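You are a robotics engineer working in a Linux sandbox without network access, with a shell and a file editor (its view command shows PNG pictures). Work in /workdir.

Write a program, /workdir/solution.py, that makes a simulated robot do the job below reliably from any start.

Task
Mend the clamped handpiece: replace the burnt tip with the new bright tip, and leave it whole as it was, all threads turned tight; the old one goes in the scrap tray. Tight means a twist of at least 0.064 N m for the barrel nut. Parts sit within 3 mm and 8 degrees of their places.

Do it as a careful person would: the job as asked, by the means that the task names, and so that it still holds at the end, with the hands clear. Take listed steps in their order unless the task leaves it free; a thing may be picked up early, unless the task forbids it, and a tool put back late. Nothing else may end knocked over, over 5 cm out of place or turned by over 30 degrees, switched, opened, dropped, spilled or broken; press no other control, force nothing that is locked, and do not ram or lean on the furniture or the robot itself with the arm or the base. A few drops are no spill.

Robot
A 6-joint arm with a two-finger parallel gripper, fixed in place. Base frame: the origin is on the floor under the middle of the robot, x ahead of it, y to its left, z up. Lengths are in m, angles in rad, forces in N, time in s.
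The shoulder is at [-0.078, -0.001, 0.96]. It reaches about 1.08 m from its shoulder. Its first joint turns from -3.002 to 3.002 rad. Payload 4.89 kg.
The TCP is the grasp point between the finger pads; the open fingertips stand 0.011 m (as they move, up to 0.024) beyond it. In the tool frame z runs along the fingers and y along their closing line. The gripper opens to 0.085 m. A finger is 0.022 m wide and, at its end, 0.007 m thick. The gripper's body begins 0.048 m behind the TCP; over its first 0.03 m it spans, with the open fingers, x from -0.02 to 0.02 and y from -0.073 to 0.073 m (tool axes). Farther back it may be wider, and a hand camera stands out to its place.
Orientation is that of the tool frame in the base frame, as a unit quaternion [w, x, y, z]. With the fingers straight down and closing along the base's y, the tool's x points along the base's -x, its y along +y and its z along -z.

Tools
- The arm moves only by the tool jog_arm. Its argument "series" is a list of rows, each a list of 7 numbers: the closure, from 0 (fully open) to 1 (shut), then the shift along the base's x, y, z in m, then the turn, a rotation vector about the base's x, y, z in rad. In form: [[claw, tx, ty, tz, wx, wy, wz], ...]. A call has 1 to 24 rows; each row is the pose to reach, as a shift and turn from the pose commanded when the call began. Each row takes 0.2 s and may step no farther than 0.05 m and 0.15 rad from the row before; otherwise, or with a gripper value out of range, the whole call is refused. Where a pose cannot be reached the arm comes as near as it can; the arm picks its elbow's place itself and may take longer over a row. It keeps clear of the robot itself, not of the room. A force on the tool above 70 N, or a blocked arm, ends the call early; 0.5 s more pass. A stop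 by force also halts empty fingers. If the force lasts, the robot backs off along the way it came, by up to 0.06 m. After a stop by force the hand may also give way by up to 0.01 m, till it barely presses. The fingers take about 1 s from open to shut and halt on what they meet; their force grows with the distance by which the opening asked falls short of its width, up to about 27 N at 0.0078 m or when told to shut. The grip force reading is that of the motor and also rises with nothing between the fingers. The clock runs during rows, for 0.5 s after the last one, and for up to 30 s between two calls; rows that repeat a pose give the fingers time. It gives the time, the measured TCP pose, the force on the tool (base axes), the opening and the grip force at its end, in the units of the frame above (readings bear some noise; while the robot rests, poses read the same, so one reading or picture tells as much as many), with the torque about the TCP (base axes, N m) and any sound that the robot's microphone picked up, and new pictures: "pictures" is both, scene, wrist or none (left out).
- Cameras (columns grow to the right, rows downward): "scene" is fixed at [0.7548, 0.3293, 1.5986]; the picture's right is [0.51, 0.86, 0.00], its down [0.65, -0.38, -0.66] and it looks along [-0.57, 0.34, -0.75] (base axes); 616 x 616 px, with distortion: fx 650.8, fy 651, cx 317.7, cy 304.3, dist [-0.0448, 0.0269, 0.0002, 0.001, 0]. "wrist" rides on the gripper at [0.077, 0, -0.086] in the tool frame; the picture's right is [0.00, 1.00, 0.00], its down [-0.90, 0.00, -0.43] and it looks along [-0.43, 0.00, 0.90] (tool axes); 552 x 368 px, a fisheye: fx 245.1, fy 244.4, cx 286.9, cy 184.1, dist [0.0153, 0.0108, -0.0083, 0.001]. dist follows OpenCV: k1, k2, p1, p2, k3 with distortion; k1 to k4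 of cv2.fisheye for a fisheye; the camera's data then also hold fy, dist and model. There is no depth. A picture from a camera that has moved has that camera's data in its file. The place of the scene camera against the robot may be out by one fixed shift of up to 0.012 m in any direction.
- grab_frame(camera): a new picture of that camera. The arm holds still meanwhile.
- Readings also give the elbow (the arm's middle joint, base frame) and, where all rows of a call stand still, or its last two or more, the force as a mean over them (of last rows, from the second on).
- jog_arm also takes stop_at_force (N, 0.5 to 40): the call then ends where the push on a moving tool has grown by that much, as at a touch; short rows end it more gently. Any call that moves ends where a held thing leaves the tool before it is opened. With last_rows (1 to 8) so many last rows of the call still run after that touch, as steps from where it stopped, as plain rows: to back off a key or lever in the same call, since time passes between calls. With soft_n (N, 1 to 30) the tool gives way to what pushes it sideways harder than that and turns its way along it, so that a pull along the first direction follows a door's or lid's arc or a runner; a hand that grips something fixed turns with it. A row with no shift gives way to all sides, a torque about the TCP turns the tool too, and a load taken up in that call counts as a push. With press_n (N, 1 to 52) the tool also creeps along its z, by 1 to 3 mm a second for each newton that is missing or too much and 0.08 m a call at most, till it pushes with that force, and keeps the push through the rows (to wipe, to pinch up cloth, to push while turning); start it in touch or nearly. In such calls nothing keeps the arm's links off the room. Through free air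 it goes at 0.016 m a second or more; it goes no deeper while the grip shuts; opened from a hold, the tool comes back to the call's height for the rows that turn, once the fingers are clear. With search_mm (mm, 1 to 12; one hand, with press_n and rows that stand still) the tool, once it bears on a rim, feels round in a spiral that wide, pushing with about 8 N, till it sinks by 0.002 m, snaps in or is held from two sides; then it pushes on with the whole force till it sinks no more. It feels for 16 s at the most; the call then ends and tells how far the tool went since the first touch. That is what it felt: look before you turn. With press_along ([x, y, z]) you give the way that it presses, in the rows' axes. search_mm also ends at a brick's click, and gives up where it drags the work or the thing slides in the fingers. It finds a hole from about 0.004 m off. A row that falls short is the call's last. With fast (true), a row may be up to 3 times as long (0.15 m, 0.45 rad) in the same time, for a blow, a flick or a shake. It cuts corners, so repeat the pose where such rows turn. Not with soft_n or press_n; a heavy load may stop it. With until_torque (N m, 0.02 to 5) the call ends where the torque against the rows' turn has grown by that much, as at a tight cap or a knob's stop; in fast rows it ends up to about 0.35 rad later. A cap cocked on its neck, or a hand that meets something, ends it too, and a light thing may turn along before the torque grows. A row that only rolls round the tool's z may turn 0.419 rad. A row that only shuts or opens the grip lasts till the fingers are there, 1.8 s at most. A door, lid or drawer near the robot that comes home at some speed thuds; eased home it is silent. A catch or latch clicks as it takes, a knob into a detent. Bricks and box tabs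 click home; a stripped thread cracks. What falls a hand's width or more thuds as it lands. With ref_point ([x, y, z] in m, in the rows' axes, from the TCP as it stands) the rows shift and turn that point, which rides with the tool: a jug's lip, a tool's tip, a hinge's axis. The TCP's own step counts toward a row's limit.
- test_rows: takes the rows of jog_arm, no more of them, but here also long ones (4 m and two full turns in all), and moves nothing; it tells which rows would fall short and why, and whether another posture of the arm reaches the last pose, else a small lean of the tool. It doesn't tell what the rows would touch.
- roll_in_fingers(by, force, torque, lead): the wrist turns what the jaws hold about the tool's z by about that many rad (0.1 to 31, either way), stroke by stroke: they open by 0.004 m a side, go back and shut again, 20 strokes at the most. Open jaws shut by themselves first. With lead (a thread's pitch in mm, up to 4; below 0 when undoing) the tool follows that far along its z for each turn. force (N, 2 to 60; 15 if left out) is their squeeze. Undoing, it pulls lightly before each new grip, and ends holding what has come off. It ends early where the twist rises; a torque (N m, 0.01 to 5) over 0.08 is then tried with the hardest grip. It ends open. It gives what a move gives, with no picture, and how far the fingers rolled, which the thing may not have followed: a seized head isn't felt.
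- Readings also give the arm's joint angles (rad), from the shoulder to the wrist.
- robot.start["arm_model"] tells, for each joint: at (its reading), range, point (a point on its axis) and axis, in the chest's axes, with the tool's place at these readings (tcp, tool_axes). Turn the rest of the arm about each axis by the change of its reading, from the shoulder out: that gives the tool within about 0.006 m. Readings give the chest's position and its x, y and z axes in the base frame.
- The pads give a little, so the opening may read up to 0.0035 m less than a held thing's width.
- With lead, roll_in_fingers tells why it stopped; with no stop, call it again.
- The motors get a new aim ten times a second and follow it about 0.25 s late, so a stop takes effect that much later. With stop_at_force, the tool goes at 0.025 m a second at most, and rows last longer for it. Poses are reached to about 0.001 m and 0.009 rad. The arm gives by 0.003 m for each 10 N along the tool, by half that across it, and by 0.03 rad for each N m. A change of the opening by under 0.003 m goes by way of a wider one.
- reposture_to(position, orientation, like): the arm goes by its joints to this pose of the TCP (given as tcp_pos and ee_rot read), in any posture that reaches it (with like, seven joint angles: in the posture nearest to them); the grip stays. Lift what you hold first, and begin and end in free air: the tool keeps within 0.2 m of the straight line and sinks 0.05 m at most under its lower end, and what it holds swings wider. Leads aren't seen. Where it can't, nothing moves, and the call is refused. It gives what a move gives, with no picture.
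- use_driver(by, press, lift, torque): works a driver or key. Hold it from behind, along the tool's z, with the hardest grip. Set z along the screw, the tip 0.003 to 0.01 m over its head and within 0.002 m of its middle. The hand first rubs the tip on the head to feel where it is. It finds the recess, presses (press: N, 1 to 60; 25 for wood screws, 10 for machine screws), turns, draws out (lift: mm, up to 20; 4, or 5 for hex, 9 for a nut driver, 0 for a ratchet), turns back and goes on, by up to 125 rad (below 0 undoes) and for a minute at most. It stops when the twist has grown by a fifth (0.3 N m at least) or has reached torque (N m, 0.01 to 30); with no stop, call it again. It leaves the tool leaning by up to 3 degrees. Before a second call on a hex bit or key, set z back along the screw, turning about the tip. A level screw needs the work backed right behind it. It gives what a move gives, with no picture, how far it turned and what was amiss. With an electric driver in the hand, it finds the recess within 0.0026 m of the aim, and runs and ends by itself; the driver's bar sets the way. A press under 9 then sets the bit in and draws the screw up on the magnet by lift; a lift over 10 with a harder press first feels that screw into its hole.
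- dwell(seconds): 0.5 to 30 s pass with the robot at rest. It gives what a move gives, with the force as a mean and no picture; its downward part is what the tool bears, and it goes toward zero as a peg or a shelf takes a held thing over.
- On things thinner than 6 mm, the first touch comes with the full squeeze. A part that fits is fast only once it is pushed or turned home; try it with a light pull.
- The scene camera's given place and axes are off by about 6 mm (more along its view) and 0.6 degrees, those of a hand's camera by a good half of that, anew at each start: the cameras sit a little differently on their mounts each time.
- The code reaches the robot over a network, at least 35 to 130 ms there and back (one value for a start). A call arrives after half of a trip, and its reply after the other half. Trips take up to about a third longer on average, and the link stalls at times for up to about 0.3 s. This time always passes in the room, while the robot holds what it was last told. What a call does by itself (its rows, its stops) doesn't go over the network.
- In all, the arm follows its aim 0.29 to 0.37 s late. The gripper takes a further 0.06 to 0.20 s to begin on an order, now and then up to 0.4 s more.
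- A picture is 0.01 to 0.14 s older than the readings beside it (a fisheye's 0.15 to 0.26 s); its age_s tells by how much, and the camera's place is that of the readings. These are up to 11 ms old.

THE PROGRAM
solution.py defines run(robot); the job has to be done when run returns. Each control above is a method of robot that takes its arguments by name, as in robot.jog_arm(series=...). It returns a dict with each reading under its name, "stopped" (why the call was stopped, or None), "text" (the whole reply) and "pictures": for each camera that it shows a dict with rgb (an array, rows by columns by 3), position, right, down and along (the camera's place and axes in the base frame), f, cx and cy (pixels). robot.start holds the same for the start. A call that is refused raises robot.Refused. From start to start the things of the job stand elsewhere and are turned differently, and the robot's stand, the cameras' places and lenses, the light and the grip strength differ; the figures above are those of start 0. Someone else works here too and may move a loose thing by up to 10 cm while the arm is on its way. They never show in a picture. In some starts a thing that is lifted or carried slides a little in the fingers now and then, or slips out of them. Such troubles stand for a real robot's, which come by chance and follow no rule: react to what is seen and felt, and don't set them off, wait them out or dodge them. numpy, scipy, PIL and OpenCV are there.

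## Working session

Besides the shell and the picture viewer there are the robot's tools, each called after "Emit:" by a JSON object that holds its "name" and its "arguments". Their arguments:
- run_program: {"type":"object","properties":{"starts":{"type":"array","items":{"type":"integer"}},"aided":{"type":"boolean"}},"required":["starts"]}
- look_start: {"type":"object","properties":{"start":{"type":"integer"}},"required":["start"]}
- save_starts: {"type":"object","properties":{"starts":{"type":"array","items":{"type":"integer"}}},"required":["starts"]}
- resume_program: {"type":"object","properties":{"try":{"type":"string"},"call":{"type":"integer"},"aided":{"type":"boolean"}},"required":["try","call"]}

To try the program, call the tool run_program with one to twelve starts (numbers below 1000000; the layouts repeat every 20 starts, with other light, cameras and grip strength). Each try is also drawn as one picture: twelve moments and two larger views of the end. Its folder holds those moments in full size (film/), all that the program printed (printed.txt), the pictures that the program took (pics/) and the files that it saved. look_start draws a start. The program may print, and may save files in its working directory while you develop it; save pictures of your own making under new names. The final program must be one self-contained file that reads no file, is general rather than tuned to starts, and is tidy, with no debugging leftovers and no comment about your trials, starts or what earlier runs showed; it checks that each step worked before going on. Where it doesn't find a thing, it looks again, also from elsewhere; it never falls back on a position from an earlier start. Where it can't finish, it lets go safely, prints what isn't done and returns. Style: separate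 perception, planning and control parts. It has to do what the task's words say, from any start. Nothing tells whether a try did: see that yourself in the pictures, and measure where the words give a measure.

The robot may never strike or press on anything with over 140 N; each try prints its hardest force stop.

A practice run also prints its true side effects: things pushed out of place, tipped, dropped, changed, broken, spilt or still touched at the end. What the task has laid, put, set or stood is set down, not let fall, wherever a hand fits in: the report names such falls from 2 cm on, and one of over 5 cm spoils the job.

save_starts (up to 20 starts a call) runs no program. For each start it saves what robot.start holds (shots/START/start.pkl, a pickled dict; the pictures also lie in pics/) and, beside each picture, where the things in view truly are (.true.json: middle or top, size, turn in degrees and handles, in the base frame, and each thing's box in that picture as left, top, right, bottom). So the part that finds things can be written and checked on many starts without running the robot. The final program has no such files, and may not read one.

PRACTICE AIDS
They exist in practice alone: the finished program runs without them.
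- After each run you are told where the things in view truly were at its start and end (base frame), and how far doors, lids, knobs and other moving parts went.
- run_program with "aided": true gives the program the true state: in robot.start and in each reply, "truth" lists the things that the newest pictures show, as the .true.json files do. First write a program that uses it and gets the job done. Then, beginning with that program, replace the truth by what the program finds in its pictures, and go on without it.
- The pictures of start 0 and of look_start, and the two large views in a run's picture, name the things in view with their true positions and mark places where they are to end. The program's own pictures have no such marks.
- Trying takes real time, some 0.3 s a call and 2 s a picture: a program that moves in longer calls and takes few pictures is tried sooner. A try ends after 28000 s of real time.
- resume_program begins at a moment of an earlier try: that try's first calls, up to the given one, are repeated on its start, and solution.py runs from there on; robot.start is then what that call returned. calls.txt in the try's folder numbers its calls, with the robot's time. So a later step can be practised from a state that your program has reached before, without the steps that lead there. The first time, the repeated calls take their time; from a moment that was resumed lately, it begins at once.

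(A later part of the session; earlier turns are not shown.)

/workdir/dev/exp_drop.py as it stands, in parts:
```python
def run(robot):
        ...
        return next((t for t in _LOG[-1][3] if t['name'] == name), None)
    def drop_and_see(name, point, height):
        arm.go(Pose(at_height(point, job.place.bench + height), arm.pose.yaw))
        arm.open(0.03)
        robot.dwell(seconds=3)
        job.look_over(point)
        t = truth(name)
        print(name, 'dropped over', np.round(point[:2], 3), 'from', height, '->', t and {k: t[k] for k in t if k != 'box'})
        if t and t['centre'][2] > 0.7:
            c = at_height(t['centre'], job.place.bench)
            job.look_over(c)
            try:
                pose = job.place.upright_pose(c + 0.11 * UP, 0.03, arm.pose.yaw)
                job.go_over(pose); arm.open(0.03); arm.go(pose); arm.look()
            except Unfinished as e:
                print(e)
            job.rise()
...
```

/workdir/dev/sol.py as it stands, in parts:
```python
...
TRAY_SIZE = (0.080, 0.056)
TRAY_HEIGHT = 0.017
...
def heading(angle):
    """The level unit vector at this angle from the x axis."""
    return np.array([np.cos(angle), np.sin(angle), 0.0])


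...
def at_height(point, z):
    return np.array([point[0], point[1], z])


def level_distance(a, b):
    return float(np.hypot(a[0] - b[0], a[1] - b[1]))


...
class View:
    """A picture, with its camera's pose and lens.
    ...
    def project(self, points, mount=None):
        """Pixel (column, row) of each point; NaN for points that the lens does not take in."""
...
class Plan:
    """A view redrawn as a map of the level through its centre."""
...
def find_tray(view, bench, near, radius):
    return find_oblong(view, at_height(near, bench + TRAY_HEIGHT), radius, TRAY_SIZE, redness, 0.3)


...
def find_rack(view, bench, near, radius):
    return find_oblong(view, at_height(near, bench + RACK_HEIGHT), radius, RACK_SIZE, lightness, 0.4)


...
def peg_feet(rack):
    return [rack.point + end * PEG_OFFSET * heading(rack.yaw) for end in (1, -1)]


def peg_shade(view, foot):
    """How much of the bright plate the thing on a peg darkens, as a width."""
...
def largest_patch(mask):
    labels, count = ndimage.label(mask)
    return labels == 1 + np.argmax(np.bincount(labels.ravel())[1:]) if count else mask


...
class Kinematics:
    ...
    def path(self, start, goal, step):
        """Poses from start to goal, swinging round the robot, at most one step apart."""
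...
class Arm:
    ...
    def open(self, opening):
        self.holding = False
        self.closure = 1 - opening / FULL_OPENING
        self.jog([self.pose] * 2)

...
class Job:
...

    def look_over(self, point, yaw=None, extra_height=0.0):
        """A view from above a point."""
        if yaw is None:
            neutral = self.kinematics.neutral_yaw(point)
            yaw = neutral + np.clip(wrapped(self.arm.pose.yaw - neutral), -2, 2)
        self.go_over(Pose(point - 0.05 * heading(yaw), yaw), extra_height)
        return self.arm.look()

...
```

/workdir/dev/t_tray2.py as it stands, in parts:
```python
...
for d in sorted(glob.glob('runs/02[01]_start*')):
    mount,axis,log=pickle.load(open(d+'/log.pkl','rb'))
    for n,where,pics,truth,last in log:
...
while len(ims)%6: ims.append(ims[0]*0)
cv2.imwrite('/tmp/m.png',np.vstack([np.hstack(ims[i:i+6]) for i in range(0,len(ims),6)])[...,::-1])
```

Emit:
{"name": "run_program", "arguments": {"starts": [22,23,24,26,28,31,32,34], "aided": true}}

```text
start 22: the program crashed; ended at 313 s after 89 calls; force stops 0; side effects: it old was dropped, not set down; picture: runs/022_start22/film.png
truly, at the start (base frame, m): bright tip middle [0.734, 0.037, 0.79], turned 0.0 degrees; barrel nut middle [0.72, 0.19, 0.913], turned 0.0 degrees; burnt tip middle [0.72, 0.19, 0.931], turned 0.0 degrees; scrap top [0.804, 0.176, 0.764], turned -100.0 degrees; charger plug middle [0.7, 0.345, 0.802], turned 180.0 degrees
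truly, at the end (base frame, m): bright tip middle [0.733, 0.037, 0.79], turned -10.0 degrees; barrel nut middle [0.819, 0.065, 0.787], turned 83.0 degrees; burnt tip middle [0.777, 0.23, 0.781], turned -67.0 degrees; scrap top [0.804, 0.176, 0.764], turned -100.0 degrees; tip rack middle [0.711, 0.037, 0.77], turned 0.0 degrees; scrap tray middle [0.804, 0.176, 0.769], turned -100.0 degrees; charger plug middle [0.7, 0.345, 0.802], turned 180.0 degrees; dead board middle [0.83, 0.32, 0.761], turned -174.0 degrees; donor board middle [0.9, 0.32, 0.761], turned -177.0 degrees; phone cell middle [1.01, 0.31, 0.763], turned 176.0 degrees; charger cord middle [0.833, 0.453, 0.78]
barrel nut dropped over [0.818 0.066] from 0.26 -> {'name': 'barrel nut', 'centre': [0.819, 0.065, 0.787], 'size': [0.018, 0.017, 0.054], 'yaw': 83.0, 'tilt': 0, 'foot_top_z': [0.76, 0.814]}
burnt tip dropped over [0.776 0.231] from 0.26 -> {'name': 'burnt tip', 'centre': [0.777, 0.23, 0.781], 'size': [0.006, 0.006, 0.042], 'yaw': -67.0, 'tilt': 0, 'foot_top_z': [0.76, 0.802]}
Traceback (most recent call last):
  File "solution.py", line 1201, in run
    job.go_over(Pose(p, arm.pose.yaw))
    ~~~~~~~~~~~^^^^^^^^^^^^^^^^^^^^^^^
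  File "solution.py", line 821, in go_over
    self.rise()
    ~~~~~~~~~^^
  File "solution.py", line 816, in rise
    self.arm.go(pose.at(at_height(pose.point, self.place.bench + 0.1)), 0.03)
    ~~~~~~~~~~~^^^^^^^^^^^^^^^^^^^^^^^^^^^^^^^^^^^^^^^^^^^^^^^^^^^^^^^^^^^^^^
  File "solution.py", line 726, in go
    if not (self.move(goal, step) or self.move(goal, 0.01, stop_at_force=10)):
            ~~~~~~~~~^^^^^^^^^^^^
  File "solution.py", line 718, in move
    if self.jog(path[:self.ROWS_PER_CALL], **options):
       ~~~~~~~~^^^^^^^^^^^^^^^^^^^^^^^^^^^^^^^^^^^^^^
  File "solution.py", line 711, in jog
    raise Slipped
<run_path>.Slipped

start 23: the program ran to its end; ended at 356 s after 125 calls; force stops 0; side effects: it old was dropped, not set down; picture: runs/022_start23/film.png
truly, at the start (base frame, m): bright tip middle [0.551, -0.496, 0.79], turned -52.0 degrees; barrel nut middle [0.608, -0.339, 0.913], turned -45.0 degrees; burnt tip middle [0.608, -0.339, 0.931], turned -45.0 degrees; scrap top [0.612, -0.424, 0.764], turned 120.0 degrees
truly, at the end (base frame, m): bright tip middle [0.498, -0.3, 0.763], turned 28.0 degrees; barrel nut middle [0.491, -0.361, 0.787], turned -2.0 degrees; burnt tip middle [0.66, -0.386, 0.781], turned -52.0 degrees; scrap top [0.612, -0.424, 0.764], turned 120.0 degrees; scrap tray middle [0.612, -0.424, 0.769], turned 120.0 degrees; dead board middle [0.778, -0.325, 0.761], turned 141.0 degrees; charger plug middle [0.704, -0.216, 0.802], turned 135.0 degrees; donor board middle [0.827, -0.375, 0.761], turned 138.0 degrees; tip rack middle [0.539, -0.479, 0.77], turned -52.0 degrees; phone cell middle [0.898, -0.46, 0.763], turned 131.0 degrees; white usb-a plug middle [0.911, -0.345, 0.764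], turned 108.0 degrees; charger cord middle [0.875, -0.233, 0.78]; phone cell middle [0.951, -0.506, 0.763], turned 131.0 degrees; cleaning rag middle [0.973, -0.334, 0.764]; wire offcut middle [1.01, -0.366, 0.764], turned 135.0 degrees
barrel nut dropped over [ 0.491 -0.361] from 0.26 -> {'name': 'barrel nut', 'centre': [0.491, -0.361, 0.787], 'size': [0.018, 0.017, 0.054], 'yaw': -2.0, 'tilt': 0, 'foot_top_z': [0.76, 0.814]}
burnt tip dropped over [ 0.661 -0.386] from 0.26 -> {'name': 'burnt tip', 'centre': [0.66, -0.386, 0.781], 'size': [0.006, 0.006, 0.042], 'yaw': -52.0, 'tilt': 0, 'foot_top_z': [0.76, 0.802]}
bright tip dropped over [ 0.573 -0.411] from 0.26 -> {'name': 'bright tip', 'centre': [0.498, -0.3, 0.763], 'size': [0.006, 0.006, 0.042], 'yaw': 28.0, 'tilt': 90, 'foot_top_z': [0.759, 0.768]}

start 24: the program ran to its end; ended at 357 s after 123 calls; force stops 0; side effects: it old was dropped, not set down; picture: runs/022_start24/film.png
truly, at the start (base frame, m): bright tip middle [0.26, -0.606, 0.79], turned -77.0 degrees; barrel nut middle [0.39, -0.57, 0.913], turned -90.0 degrees; burnt tip middle [0.39, -0.57, 0.931], turned -90.0 degrees; scrap top [0.385, -0.649, 0.764], turned 108.0 degrees; charger plug middle [0.545, -0.55, 0.802], turned 90.0 degrees; tip rack middle [0.255, -0.585, 0.77], turned -77.0 degrees; scrap tray middle [0.385, -0.649, 0.769], turned 108.0 degrees
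truly, at the end (base frame, m): bright tip middle [0.312, -0.58, 0.781], turned -35.0 degrees; barrel nut middle [0.304, -0.503, 0.787], turned 38.0 degrees; burnt tip middle [0.437, -0.621, 0.781], turned -84.0 degrees; scrap top [0.385, -0.649, 0.764], turned 108.0 degrees; scrap tray middle [0.385, -0.649, 0.769], turned 108.0 degrees; charger plug middle [0.545, -0.55, 0.802], turned 90.0 degrees; dead board middle [0.52, -0.68, 0.761], turned 96.0 degrees; donor board middle [0.52, -0.75, 0.761], turned 93.0 degrees; phone cell middle [0.51, -0.86, 0.763], turned 86.0 degrees; white usb-a plug middle [0.601, -0.788, 0.764], turned 64.0 degrees; charger cord middle [0.654, -0.683, 0.78]; tip rack middle [0.256, -0.585, 0.77], turned -77.0 degrees; phone cell middle [0.515, -0.93, 0.763], turned 86.0 degrees; cleaning rag middle [0.652, -0.824, 0.764]
barrel nut dropped over [ 0.302 -0.502] from 0.26 -> {'name': 'barrel nut', 'centre': [0.304, -0.503, 0.787], 'size': [0.018, 0.017, 0.054], 'yaw': 38.0, 'tilt': 0, 'foot_top_z': [0.76, 0.814]}
burnt tip dropped over [ 0.437 -0.622] from 0.26 -> {'name': 'burnt tip', 'centre': [0.437, -0.621, 0.781], 'size': [0.006, 0.006, 0.042], 'yaw': -84.0, 'tilt': 0, 'foot_top_z': [0.76, 0.802]}
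bright tip dropped over [ 0.311 -0.579] from 0.26 -> {'name': 'bright tip', 'centre': [0.312, -0.58, 0.781], 'size': [0.006, 0.006, 0.042], 'yaw': -35.0, 'tilt': 0, 'foot_top_z': [0.76, 0.802]}

start 26: the program ran to its end; ended at 364 s after 124 calls; force stops 0; side effects: it old was dropped, not set down; picture: runs/022_start26/film.png
truly, at the start (base frame, m): bright tip middle [0.648, 0.181, 0.79], turned 33.0 degrees; barrel nut middle [0.57, 0.24, 0.913], turned 0.0 degrees; burnt tip middle [0.57, 0.24, 0.931], turned 0.0 degrees; scrap top [0.655, 0.278, 0.764], turned 18.0 degrees; tip rack middle [0.629, 0.169, 0.77], turned 33.0 degrees; scrap tray middle [0.655, 0.278, 0.769], turned 18.0 degrees; charger plug middle [0.55, 0.395, 0.802], turned 180.0 degrees
truly, at the end (base frame, m): bright tip middle [0.621, 0.178, 0.79], turned 27.0 degrees; barrel nut middle [0.5, 0.146, 0.787], turned 56.0 degrees; burnt tip middle [0.593, 0.306, 0.781], turned -51.0 degrees; scrap top [0.655, 0.278, 0.764], turned 18.0 degrees; scrap tray middle [0.655, 0.278, 0.769], turned 18.0 degrees; charger plug middle [0.55, 0.395, 0.802], turned 180.0 degrees; dead board middle [0.68, 0.37, 0.761], turned -174.0 degrees; tip rack middle [0.629, 0.169, 0.77], turned 33.0 degrees; donor board middle [0.75, 0.37, 0.761], turned -177.0 degrees; phone cell middle [0.86, 0.36, 0.763], turned 176.0 degrees; white usb-a plug middle [0.788, 0.45, 0.764], turned 153.0 degrees; charger cord middle [0.683, 0.503, 0.78]; phone cell middle [0.93, 0.365, 0.763], turned 176.0 degrees; cleaning rag middle [0.824, 0.502, 0.764]
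barrel nut dropped over [0.5   0.146] from 0.26 -> {'name': 'barrel nut', 'centre': [0.5, 0.146, 0.787], 'size': [0.018, 0.017, 0.054], 'yaw': 56.0, 'tilt': 0, 'foot_top_z': [0.76, 0.814]}
burnt tip dropped over [0.594 0.306] from 0.26 -> {'name': 'burnt tip', 'centre': [0.593, 0.306, 0.781], 'size': [0.006, 0.006, 0.042], 'yaw': -51.0, 'tilt': 0, 'foot_top_z': [0.76, 0.802]}
bright tip dropped over [0.621 0.179] from 0.26 -> {'name': 'bright tip', 'centre': [0.621, 0.178, 0.79], 'size': [0.006, 0.006, 0.042], 'yaw': 27.0, 'tilt': 0, 'foot_top_z': [0.769, 0.811]}

start 28: the program ran to its end; ended at 353 s after 122 calls; force stops 0; side effects: it old was dropped, not set down; picture: runs/022_start28/film.png
truly, at the start (base frame, m): bright tip middle [0.592, 0.084, 0.79], turned -11.0 degrees; barrel nut middle [0.62, 0.24, 0.913], turned 0.0 degrees; burnt tip middle [0.62, 0.24, 0.931], turned 0.0 degrees; scrap top [0.697, 0.146, 0.764], turned 147.0 degrees
truly, at the end (base frame, m): bright tip middle [0.581, 0.183, 0.763], turned 31.0 degrees; barrel nut middle [0.791, 0.243, 0.787], turned 136.0 degrees; burnt tip middle [0.69, 0.234, 0.781], turned -65.0 degrees; scrap top [0.697, 0.146, 0.764], turned 147.0 degrees; charger plug middle [0.6, 0.395, 0.802], turned 180.0 degrees; dead board middle [0.73, 0.37, 0.761], turned -174.0 degrees; scrap tray middle [0.697, 0.146, 0.769], turned 147.0 degrees; donor board middle [0.8, 0.37, 0.761], turned -177.0 degrees; phone cell middle [0.91, 0.36, 0.763], turned 176.0 degrees; white usb-a plug middle [0.838, 0.45, 0.764], turned 153.0 degrees; charger cord middle [0.733, 0.503, 0.78]; tip rack middle [0.569, 0.088, 0.77], turned -11.0 degrees; phone cell middle [0.98, 0.365, 0.763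], turned 176.0 degrees; cleaning rag middle [0.874, 0.502, 0.764]; wire offcut middle [0.923, 0.505, 0.764], turned -180.0 degrees
barrel nut dropped over [0.79  0.242] from 0.26 -> {'name': 'barrel nut', 'centre': [0.791, 0.243, 0.787], 'size': [0.018, 0.017, 0.054], 'yaw': 136.0, 'tilt': 0, 'foot_top_z': [0.76, 0.814]}
burnt tip dropped over [0.689 0.234] from 0.26 -> {'name': 'burnt tip', 'centre': [0.69, 0.234, 0.781], 'size': [0.006, 0.006, 0.042], 'yaw': -65.0, 'tilt': 0, 'foot_top_z': [0.76, 0.802]}
bright tip dropped over [0.595 0.164] from 0.26 -> {'name': 'bright tip', 'centre': [0.581, 0.183, 0.763], 'size': [0.006, 0.006, 0.042], 'yaw': 31.0, 'tilt': 90, 'foot_top_z': [0.759, 0.768]}

start 31: the program ran to its end; ended at 376 s after 127 calls; force stops 0; side effects: it old was dropped, not set down; picture: runs/022_start31/film.png
truly, at the start (base frame, m): bright tip middle [0.539, 0.019, 0.79], turned 31.0 degrees; barrel nut middle [0.57, 0.14, 0.913], turned 0.0 degrees; burnt tip middle [0.57, 0.14, 0.931], turned 0.0 degrees; scrap top [0.653, 0.184, 0.764], turned -31.0 degrees
truly, at the end (base frame, m): bright tip middle [0.542, 0.067, 0.781], turned 35.0 degrees; barrel nut middle [0.656, 0.058, 0.787], turned 46.0 degrees; burnt tip middle [0.589, 0.207, 0.781], turned -53.0 degrees; scrap top [0.653, 0.184, 0.764], turned -31.0 degrees; scrap tray middle [0.653, 0.184, 0.769], turned -31.0 degrees; dead board middle [0.68, 0.27, 0.761], turned -174.0 degrees; charger plug middle [0.55, 0.295, 0.802], turned 180.0 degrees; donor board middle [0.75, 0.27, 0.761], turned -177.0 degrees; phone cell middle [0.86, 0.26, 0.763], turned 176.0 degrees; tip rack middle [0.519, 0.008, 0.77], turned 32.0 degrees; white usb-a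 plug middle [0.788, 0.351, 0.764], turned 153.0 degrees; charger cord middle [0.683, 0.404, 0.78]; phone cell middle [0.93, 0.265, 0.763], turned 176.0 degrees; cleaning rag middle [0.824, 0.402, 0.764]; wire offcut middle [0.873, 0.406, 0.764], turned -180.0 degrees
barrel nut dropped over [0.655 0.058] from 0.26 -> {'name': 'barrel nut', 'centre': [0.656, 0.058, 0.787], 'size': [0.018, 0.017, 0.054], 'yaw': 46.0, 'tilt': 0, 'foot_top_z': [0.76, 0.814]}
burnt tip dropped over [0.589 0.208] from 0.26 -> {'name': 'burnt tip', 'centre': [0.589, 0.207, 0.781], 'size': [0.006, 0.006, 0.042], 'yaw': -53.0, 'tilt': 0, 'foot_top_z': [0.76, 0.802]}
bright tip dropped over [0.541 0.065] from 0.26 -> {'name': 'bright tip', 'centre': [0.542, 0.067, 0.781], 'size': [0.006, 0.006, 0.042], 'yaw': 35.0, 'tilt': 0, 'foot_top_z': [0.76, 0.802]}

start 32: the program ran to its end; ended at 379 s after 126 calls; force stops 0; side effects: it old was dropped, not set down; picture: runs/022_start32/film.png
truly, at the start (base frame, m): bright tip middle [0.456, 0.57, 0.79], turned 43.0 degrees; barrel nut middle [0.375, 0.644, 0.913], turned 45.0 degrees; burnt tip middle [0.375, 0.644, 0.931], turned 45.0 degrees; scrap top [0.437, 0.719, 0.764], turned 72.0 degrees
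truly, at the end (base frame, m): bright tip middle [0.422, 0.601, 0.763], turned -2.0 degrees; barrel nut middle [0.527, 0.634, 0.787], turned 23.0 degrees; burnt tip middle [0.366, 0.714, 0.781], turned 131.0 degrees; scrap top [0.437, 0.719, 0.764], turned 72.0 degrees; scrap tray middle [0.437, 0.719, 0.769], turned 72.0 degrees; charger plug middle [0.251, 0.739, 0.802], turned -135.0 degrees; dead board middle [0.36, 0.813, 0.761], turned -129.0 degrees; donor board middle [0.41, 0.863, 0.761], turned -132.0 degrees; tip rack middle [0.44, 0.555, 0.77], turned 43.0 degrees; phone cell middle [0.495, 0.933, 0.763], turned -139.0 degrees; white usb-a plug middle [0.38, 0.947, 0.764], turned -162.0 degrees; charger cord middle [0.268, 0.91, 0.78]; phone cell middle [0.541, 0.987, 0.763], turned -139.0 degrees; cleaning rag middle [0.369, 1.009, 0.764]; wire offcut middle [0.401, 1.046, 0.764], turned -135.0 degrees
barrel nut dropped over [0.527 0.633] from 0.26 -> {'name': 'barrel nut', 'centre': [0.527, 0.634, 0.787], 'size': [0.018, 0.017, 0.054], 'yaw': 23.0, 'tilt': 0, 'foot_top_z': [0.76, 0.814]}
burnt tip dropped over [0.367 0.713] from 0.26 -> {'name': 'burnt tip', 'centre': [0.366, 0.714, 0.781], 'size': [0.006, 0.006, 0.042], 'yaw': 131.0, 'tilt': 0, 'foot_top_z': [0.76, 0.802]}
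bright tip dropped over [0.422 0.579] from 0.26 -> {'name': 'bright tip', 'centre': [0.422, 0.601, 0.763], 'size': [0.006, 0.006, 0.042], 'yaw': -2.0, 'tilt': 89, 'foot_top_z': [0.759, 0.768]}

start 34: the program ran to its end; ended at 349 s after 120 calls; force stops 0; side effects: it old was dropped, not set down; picture: runs/022_start34/film.png
truly, at the start (base frame, m): bright tip middle [0.414, 0.556, 0.79], turned 26.0 degrees; barrel nut middle [0.304, 0.573, 0.913], turned 45.0 degrees; burnt tip middle [0.304, 0.573, 0.931], turned 45.0 degrees; scrap top [0.364, 0.637, 0.764], turned 127.0 degrees; tip rack middle [0.394, 0.546, 0.77], turned 26.0 degrees; scrap tray middle [0.364, 0.637, 0.769], turned 127.0 degrees; charger plug middle [0.18, 0.668, 0.802], turned -135.0 degrees
truly, at the end (base frame, m): bright tip middle [0.37, 0.575, 0.763], turned 25.0 degrees; barrel nut middle [0.36, 0.472, 0.767], turned 117.0 degrees; burnt tip middle [0.3, 0.642, 0.781], turned 68.0 degrees; scrap top [0.364, 0.637, 0.764], turned 127.0 degrees; scrap tray middle [0.364, 0.637, 0.769], turned 127.0 degrees; dead board middle [0.29, 0.742, 0.761], turned -129.0 degrees; charger plug middle [0.18, 0.668, 0.802], turned -135.0 degrees; donor board middle [0.339, 0.792, 0.761], turned -132.0 degrees; tip rack middle [0.394, 0.546, 0.77], turned 26.0 degrees; phone cell middle [0.424, 0.863, 0.763], turned -139.0 degrees; white usb-a plug middle [0.309, 0.876, 0.764], turned -162.0 degrees; charger cord middle [0.198, 0.839, 0.78]; phone cell middle [0.47, 0.916, 0.763], turned -139.0 degrees; cleaning rag middle [0.299, 0.938, 0.764]
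barrel nut dropped over [0.324 0.455] from 0.26 -> {'name': 'barrel nut', 'centre': [0.36, 0.472, 0.767], 'size': [0.018, 0.017, 0.054], 'yaw': 117.0, 'tilt': 96, 'foot_top_z': [0.756, 0.779]}
burnt tip dropped over [0.3   0.643] from 0.26 -> {'name': 'burnt tip', 'centre': [0.3, 0.642, 0.781], 'size': [0.006, 0.006, 0.042], 'yaw': 68.0, 'tilt': 0, 'foot_top_z': [0.76, 0.802]}
bright tip dropped over [0.38  0.551] from 0.26 -> {'name': 'bright tip', 'centre': [0.37, 0.575, 0.763], 'size': [0.006, 0.006, 0.042], 'yaw': 25.0, 'tilt': 89, 'foot_top_z': [0.759, 0.768]}
```

```bash
cd /workdir && tail -8 runs/022_start22/trace.txt | cut -c1-330 && cat > dev/t_drop_view.py <<'E'
import sys,pickle,numpy as np,cv2,glob
sys.path.insert(0,'dev')
from sol import *
rows=[]
for d in sorted(glob.glob('runs/022_start*')):
    mount,axis,log=pickle.load(open(d+'/log.pkl','rb'))
    ims=[]
    L=[e for e in log if 'drop_and_see' in e[1]]
    for k,(n,where,pics,truth,last) in enumerate(L):
        v=View(pics['wrist'],mount,205)
        T={t['name']:t for t in truth}
        # the part nearest under the camera
        cand=[t for t in T.values() if t['name'] in('barrel nut','burnt tip','bright tip') and t['centre'][2]<0.8]
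        if 'look_over' in where:
            if k==0 or 'look_over' not in L[k-1][1]: continue
        t=min(cand,key=lambda t:level_distance(t['centre'],np.array(last['tcp_pos'])+(0.6*(v.position-last['tcp_pos']) if 'look_over' in where else 0)))
        px=v.project(np.array(t['centre'])).astype(int)
        im=cv2.copyMakeBorder(pics['wrist']['rgb'],60,60,60,60,0)[px[1]+20:px[1]+100,px[0]+20:px[0]+100]
        im=cv2.resize(np.clip(255*(im/255.)**0.7,0,255).astype(np.uint8),None,fx=3,fy=3,interpolation=cv2.INTER_CUBIC)
        cv2.putText(im,d[-2:]+' '+t['name']+f" {t['tilt']}",(3,14),0,0.5,(255,255,0))
        ims.append(im)
    ims=ims[:6]
    while len(ims)<6: ims.append(ims[0]*0)
    rows.append(np.hstack(ims))
cv2.imwrite('/tmp/m.png',np.vstack([rows[i] for i in (1,2,4,6,7)])[...,::-1])
E
python3 dev/t_drop_view.py
```

```text
80 pick_up_new_tip>look  t303.0 p[0.7339, 0.0381, 0.8848] F[0.22, -0.08, -0.02] w0.0279 j7 0.555 
81 pick_up_new_tip>look PIC [('bright tip', [0.734, 0.037, 0.79], 0.0, 0), ('barrel nut', [0.819, 0.065, 0.787], 83.0, 0), ('burnt tip', [0.777, 0.23, 0.781], -67.0, 0), ('scrap', [0.804, 0.176, 0.764], -100.0, None)]
82 pick_up_new_tip  t304.0 p[0.7348, 0.0374, 0.8441] F[0.2, -1.2, 0.0] w0.0279 j7 0.553 
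83 pick_up_new_tip>approach {'stop_at_force': 8} t306.6 p[0.7332, 0.0363, 0.8005] F[-0.3, 0.9, -0.2] w0.0279 j7 0.552 
84 pick_up_new_tip>approach>settle {'stop_at_force': 10} t307.5 p[0.7336, 0.0372, 0.7994] F[-0.5, -1.3, 0.6] w0.0279 j7 0.553 
85 pick_up_new_tip>close_on  t309.4 p[0.7336, 0.0372, 0.7994] F[-0.25, -0.14, -0.16] w0.0063 j7 0.553 
86 pick_up_new_tip  t311.5 p[0.7331, 0.0375, 0.8195] F[0.0, -0.4, -0.3] w0.0063 j7 0.553 
87 go_over>rise  t312.6 p[0.7331, 0.0374, 0.8607] F[-0.5, 0.8, 0.8] w0.0003 j7 0.553 
```

View /tmp/m.png

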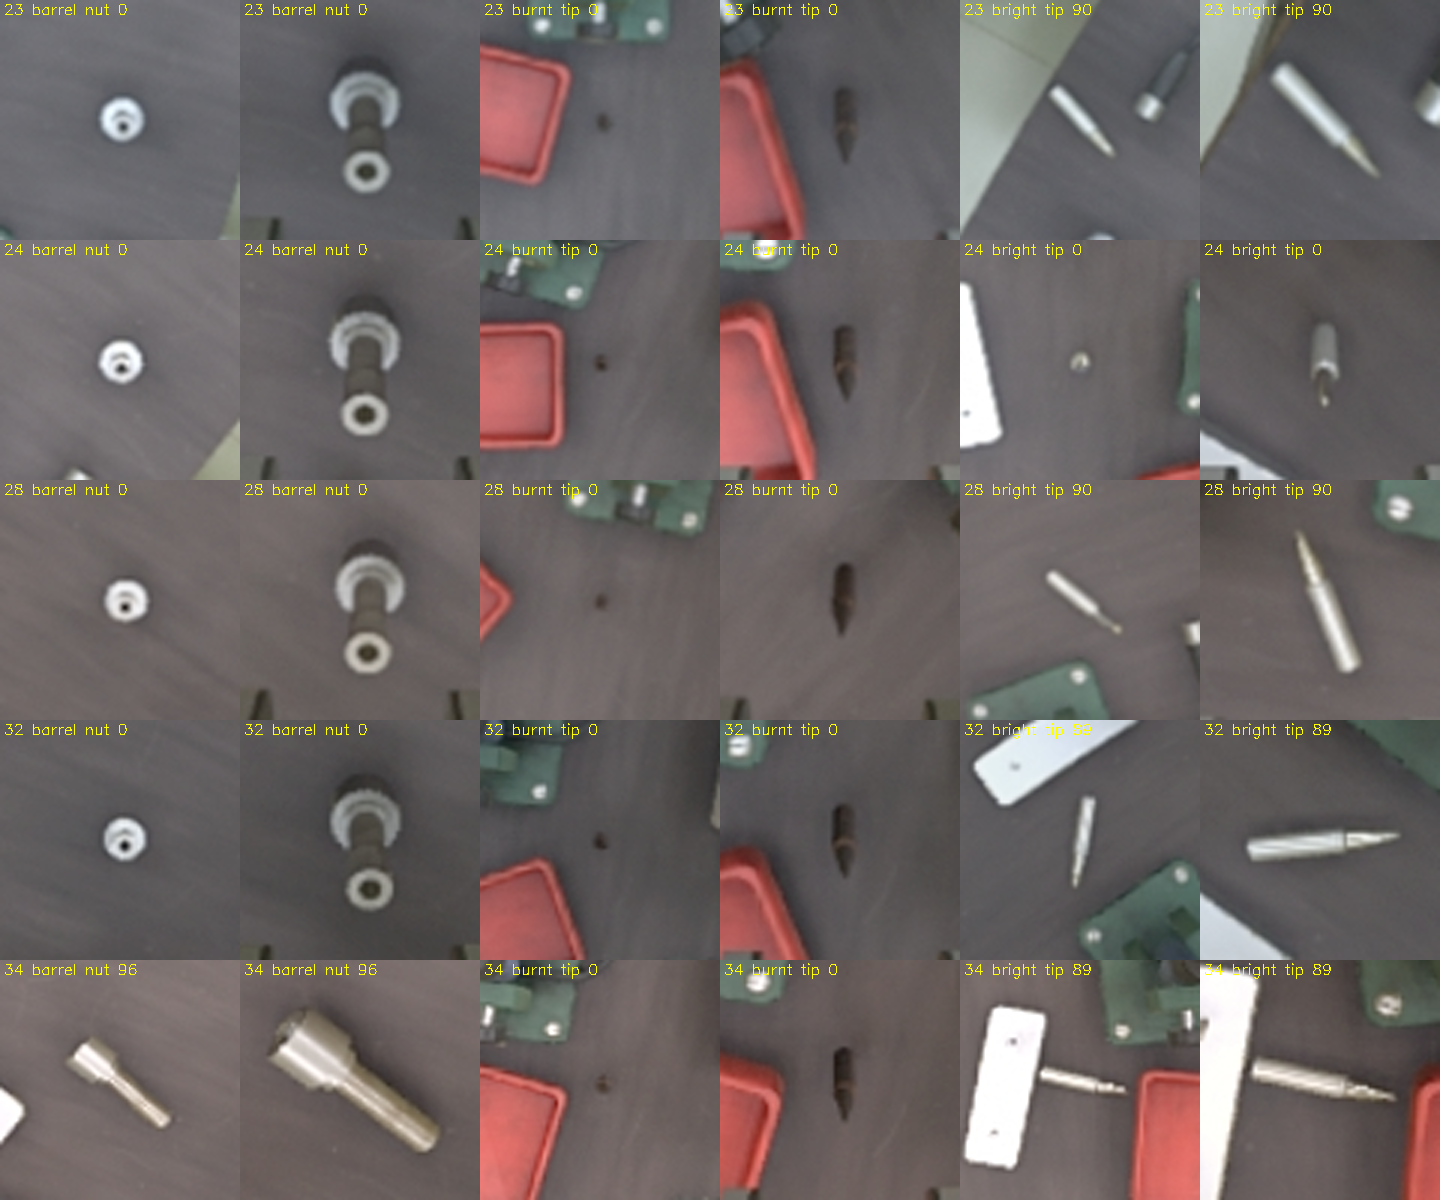

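```bash
cd /workdir && cat > dev/t_tray3.py <<'E'
import sys,pickle,numpy as np,cv2,glob
sys.path.insert(0,'dev')
from sol import *
for d in sorted(glob.glob('runs/02[012]_start*')):
    mount,axis,log=pickle.load(open(d+'/log.pkl','rb'))
    out=[];rk=[]
    for n,where,pics,truth,last in log:
        if 'wrist' not in pics or not where.endswith('look_over>look'): continue
        v=View(pics['wrist'],mount,197)
        T={t['name']:t for t in truth}
        if 'scrap' in T and level_distance(T['scrap']['top'],v.position)<0.07:
            c=np.array(T['scrap']['top']); tray=find_tray(v,axis[2],c,0.12)
            if tray is not None:
                has='burnt tip' in T and level_distance(T['burnt tip']['centre'],c)<0.03 and T['burnt tip']['centre'][2]<0.78
                plan=Plan(v,at_height(tray.point,axis[2]+TRAY_HEIGHT),TRAY_SIZE[0],0.0005)
                o=plan.points-tray.point
                ins=(np.abs(o@heading(tray.yaw))<TRAY_SIZE[0]/2-0.003)&(np.abs(o@heading(tray.yaw+np.pi/2))<TRAY_SIZE[1]/2-0.003)&plan.seen
                r,g,b=np.moveaxis(plan.rgb,-1,0)
                pale=(g+10)/(r+10); dark=r/np.median(r[ins])
                m=largest_patch(ins&(pale>np.median(pale[ins])+0.04)&(dark<0.7))
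                out.append(f"{'TIP' if has else 'no'}:{m.sum()*0.25:.0f}")
        rack=find_rack(v,axis[2],at_height(v.position,axis[2]),0.15)
        if rack is not None:
            t=T.get('bright tip'); on=t is not None and min(level_distance(t['centre'],f) for f in peg_feet(rack))<0.004
            sh=sorted(peg_shade(v,f)*1000 for f in peg_feet(rack))
            rk.append(f"{'L' if on else 'e'}{sh[1]:.1f}/{sh[0]:.1f}")
    print(d[5:],' '.join(out),'|',' '.join(rk))
E
python3 dev/t_tray3.py
```

```text
020_start22 no:1 no:0 TIP:204 | L3.0/1.5 L3.0/1.5 L3.2/1.9 L3.2/1.8 L2.5/0.8 e1.5/1.4
020_start23 no:10 no:10 TIP:173 TIP:194 | L2.9/1.0 L2.6/0.8 L2.8/1.2 L3.0/1.3 L2.7/1.3 L2.0/0.9 e1.2/1.0
020_start24 no:6 no:8 TIP:233 | L3.0/1.0 L3.1/1.0 L3.4/1.7 L3.3/1.7 L2.6/0.5 e1.5/1.1
020_start25 no:0 no:2 TIP:178 | L2.7/0.6
021_start26 no:0 TIP:164 TIP:162 | L3.2/1.2 L3.2/1.7 L2.9/1.4 L2.8/1.0 L2.5/0.9 L2.7/1.2
021_start27 no:0 no:0 no:2 no:4 no:0 no:0 no:0 | L2.4/0.6 L3.2/1.6 L2.8/0.2 L3.0/0.3 L2.9/0.4 L2.9/0.3 L2.7/1.8 L1.8/0.8
021_start28 no:0 TIP:191 TIP:178 | L3.0/1.5 L3.1/1.6
021_start29 no:10 TIP:188 TIP:192 | L2.5/1.7 L3.1/2.1 L2.8/0.5
021_start30 no:14 TIP:180 | L3.2/1.7 L3.2/2.1 L3.3/1.3 L2.8/1.1 e1.7/1.6
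021_start31 no:3 TIP:180 TIP:162 | L2.8/1.2 L2.1/1.2
021_start32 no:6 TIP:201 | L3.3/1.6 L3.3/0.5 L2.5/0.4
021_start33 no:0 TIP:177 | L3.0/0.2 L3.1/1.8 L3.0/1.5 L2.7/1.0 L2.8/1.2 L2.8/1.4
021_start34 no:6 TIP:206 TIP:183 | L3.2/1.6 L3.4/1.9 L3.3/1.8 L3.3/1.1 L2.6/0.8 L3.1/1.6
021_start35 no:14 TIP:188 TIP:192 TIP:192 | L3.3/1.5 L3.0/1.8 L2.1/0.3
021_start37 no:1 TIP:192 | L2.6/0.9
021_start38 no:15 TIP:186 | L3.3/1.5 L2.8/0.6 e1.6/1.5
022_start22  | L3.1/1.4 L3.1/1.6 L2.9/0.3
022_start23 no:1 no:0 no:0 no:0 | L2.5/0.8 L2.6/0.9 L2.9/1.5 L2.9/1.5 L2.9/0.5 e1.4/1.2 e0.8/0.5 e1.3/1.3
022_start24 no:1 no:1 no:2 | L2.7/0.5 L2.4/0.9 L2.5/0.5 e1.1/0.8 e1.1/0.9 e1.6/1.3 e1.2/0.7
022_start26 no:0 | L3.2/1.4 L3.4/1.4 L3.2/1.6 L3.0/1.4 L2.6/0.7 e0.9/0.5 e0.5/0.5 e1.4/1.0 e1.1/0.7 e0.8/0.6
022_start28 no:0 | L2.1/0.6 e0.9/0.9 e1.5/1.4 e1.5/1.4 e1.4/0.9
022_start31 no:0 | L3.0/1.5 L2.9/1.7 L2.2/0.3 e1.0/0.5 e0.8/0.4 e1.2/1.1 e1.3/0.8
022_start32 no:0 | L3.0/1.6 L3.1/1.7 L3.1/0.8 e1.3/0.9 e1.2/0.9 e1.9/1.7 e1.8/1.7 e1.1/0.7 e1.8/1.8
022_start34 no:0 | L3.5/1.5 L3.3/1.3 L3.2/1.7 L3.2/1.7 L2.8/1.3 e1.4/0.7 e1.2/0.7 e1.9/1.6 e0.8/0.7 e1.9/1.4
```

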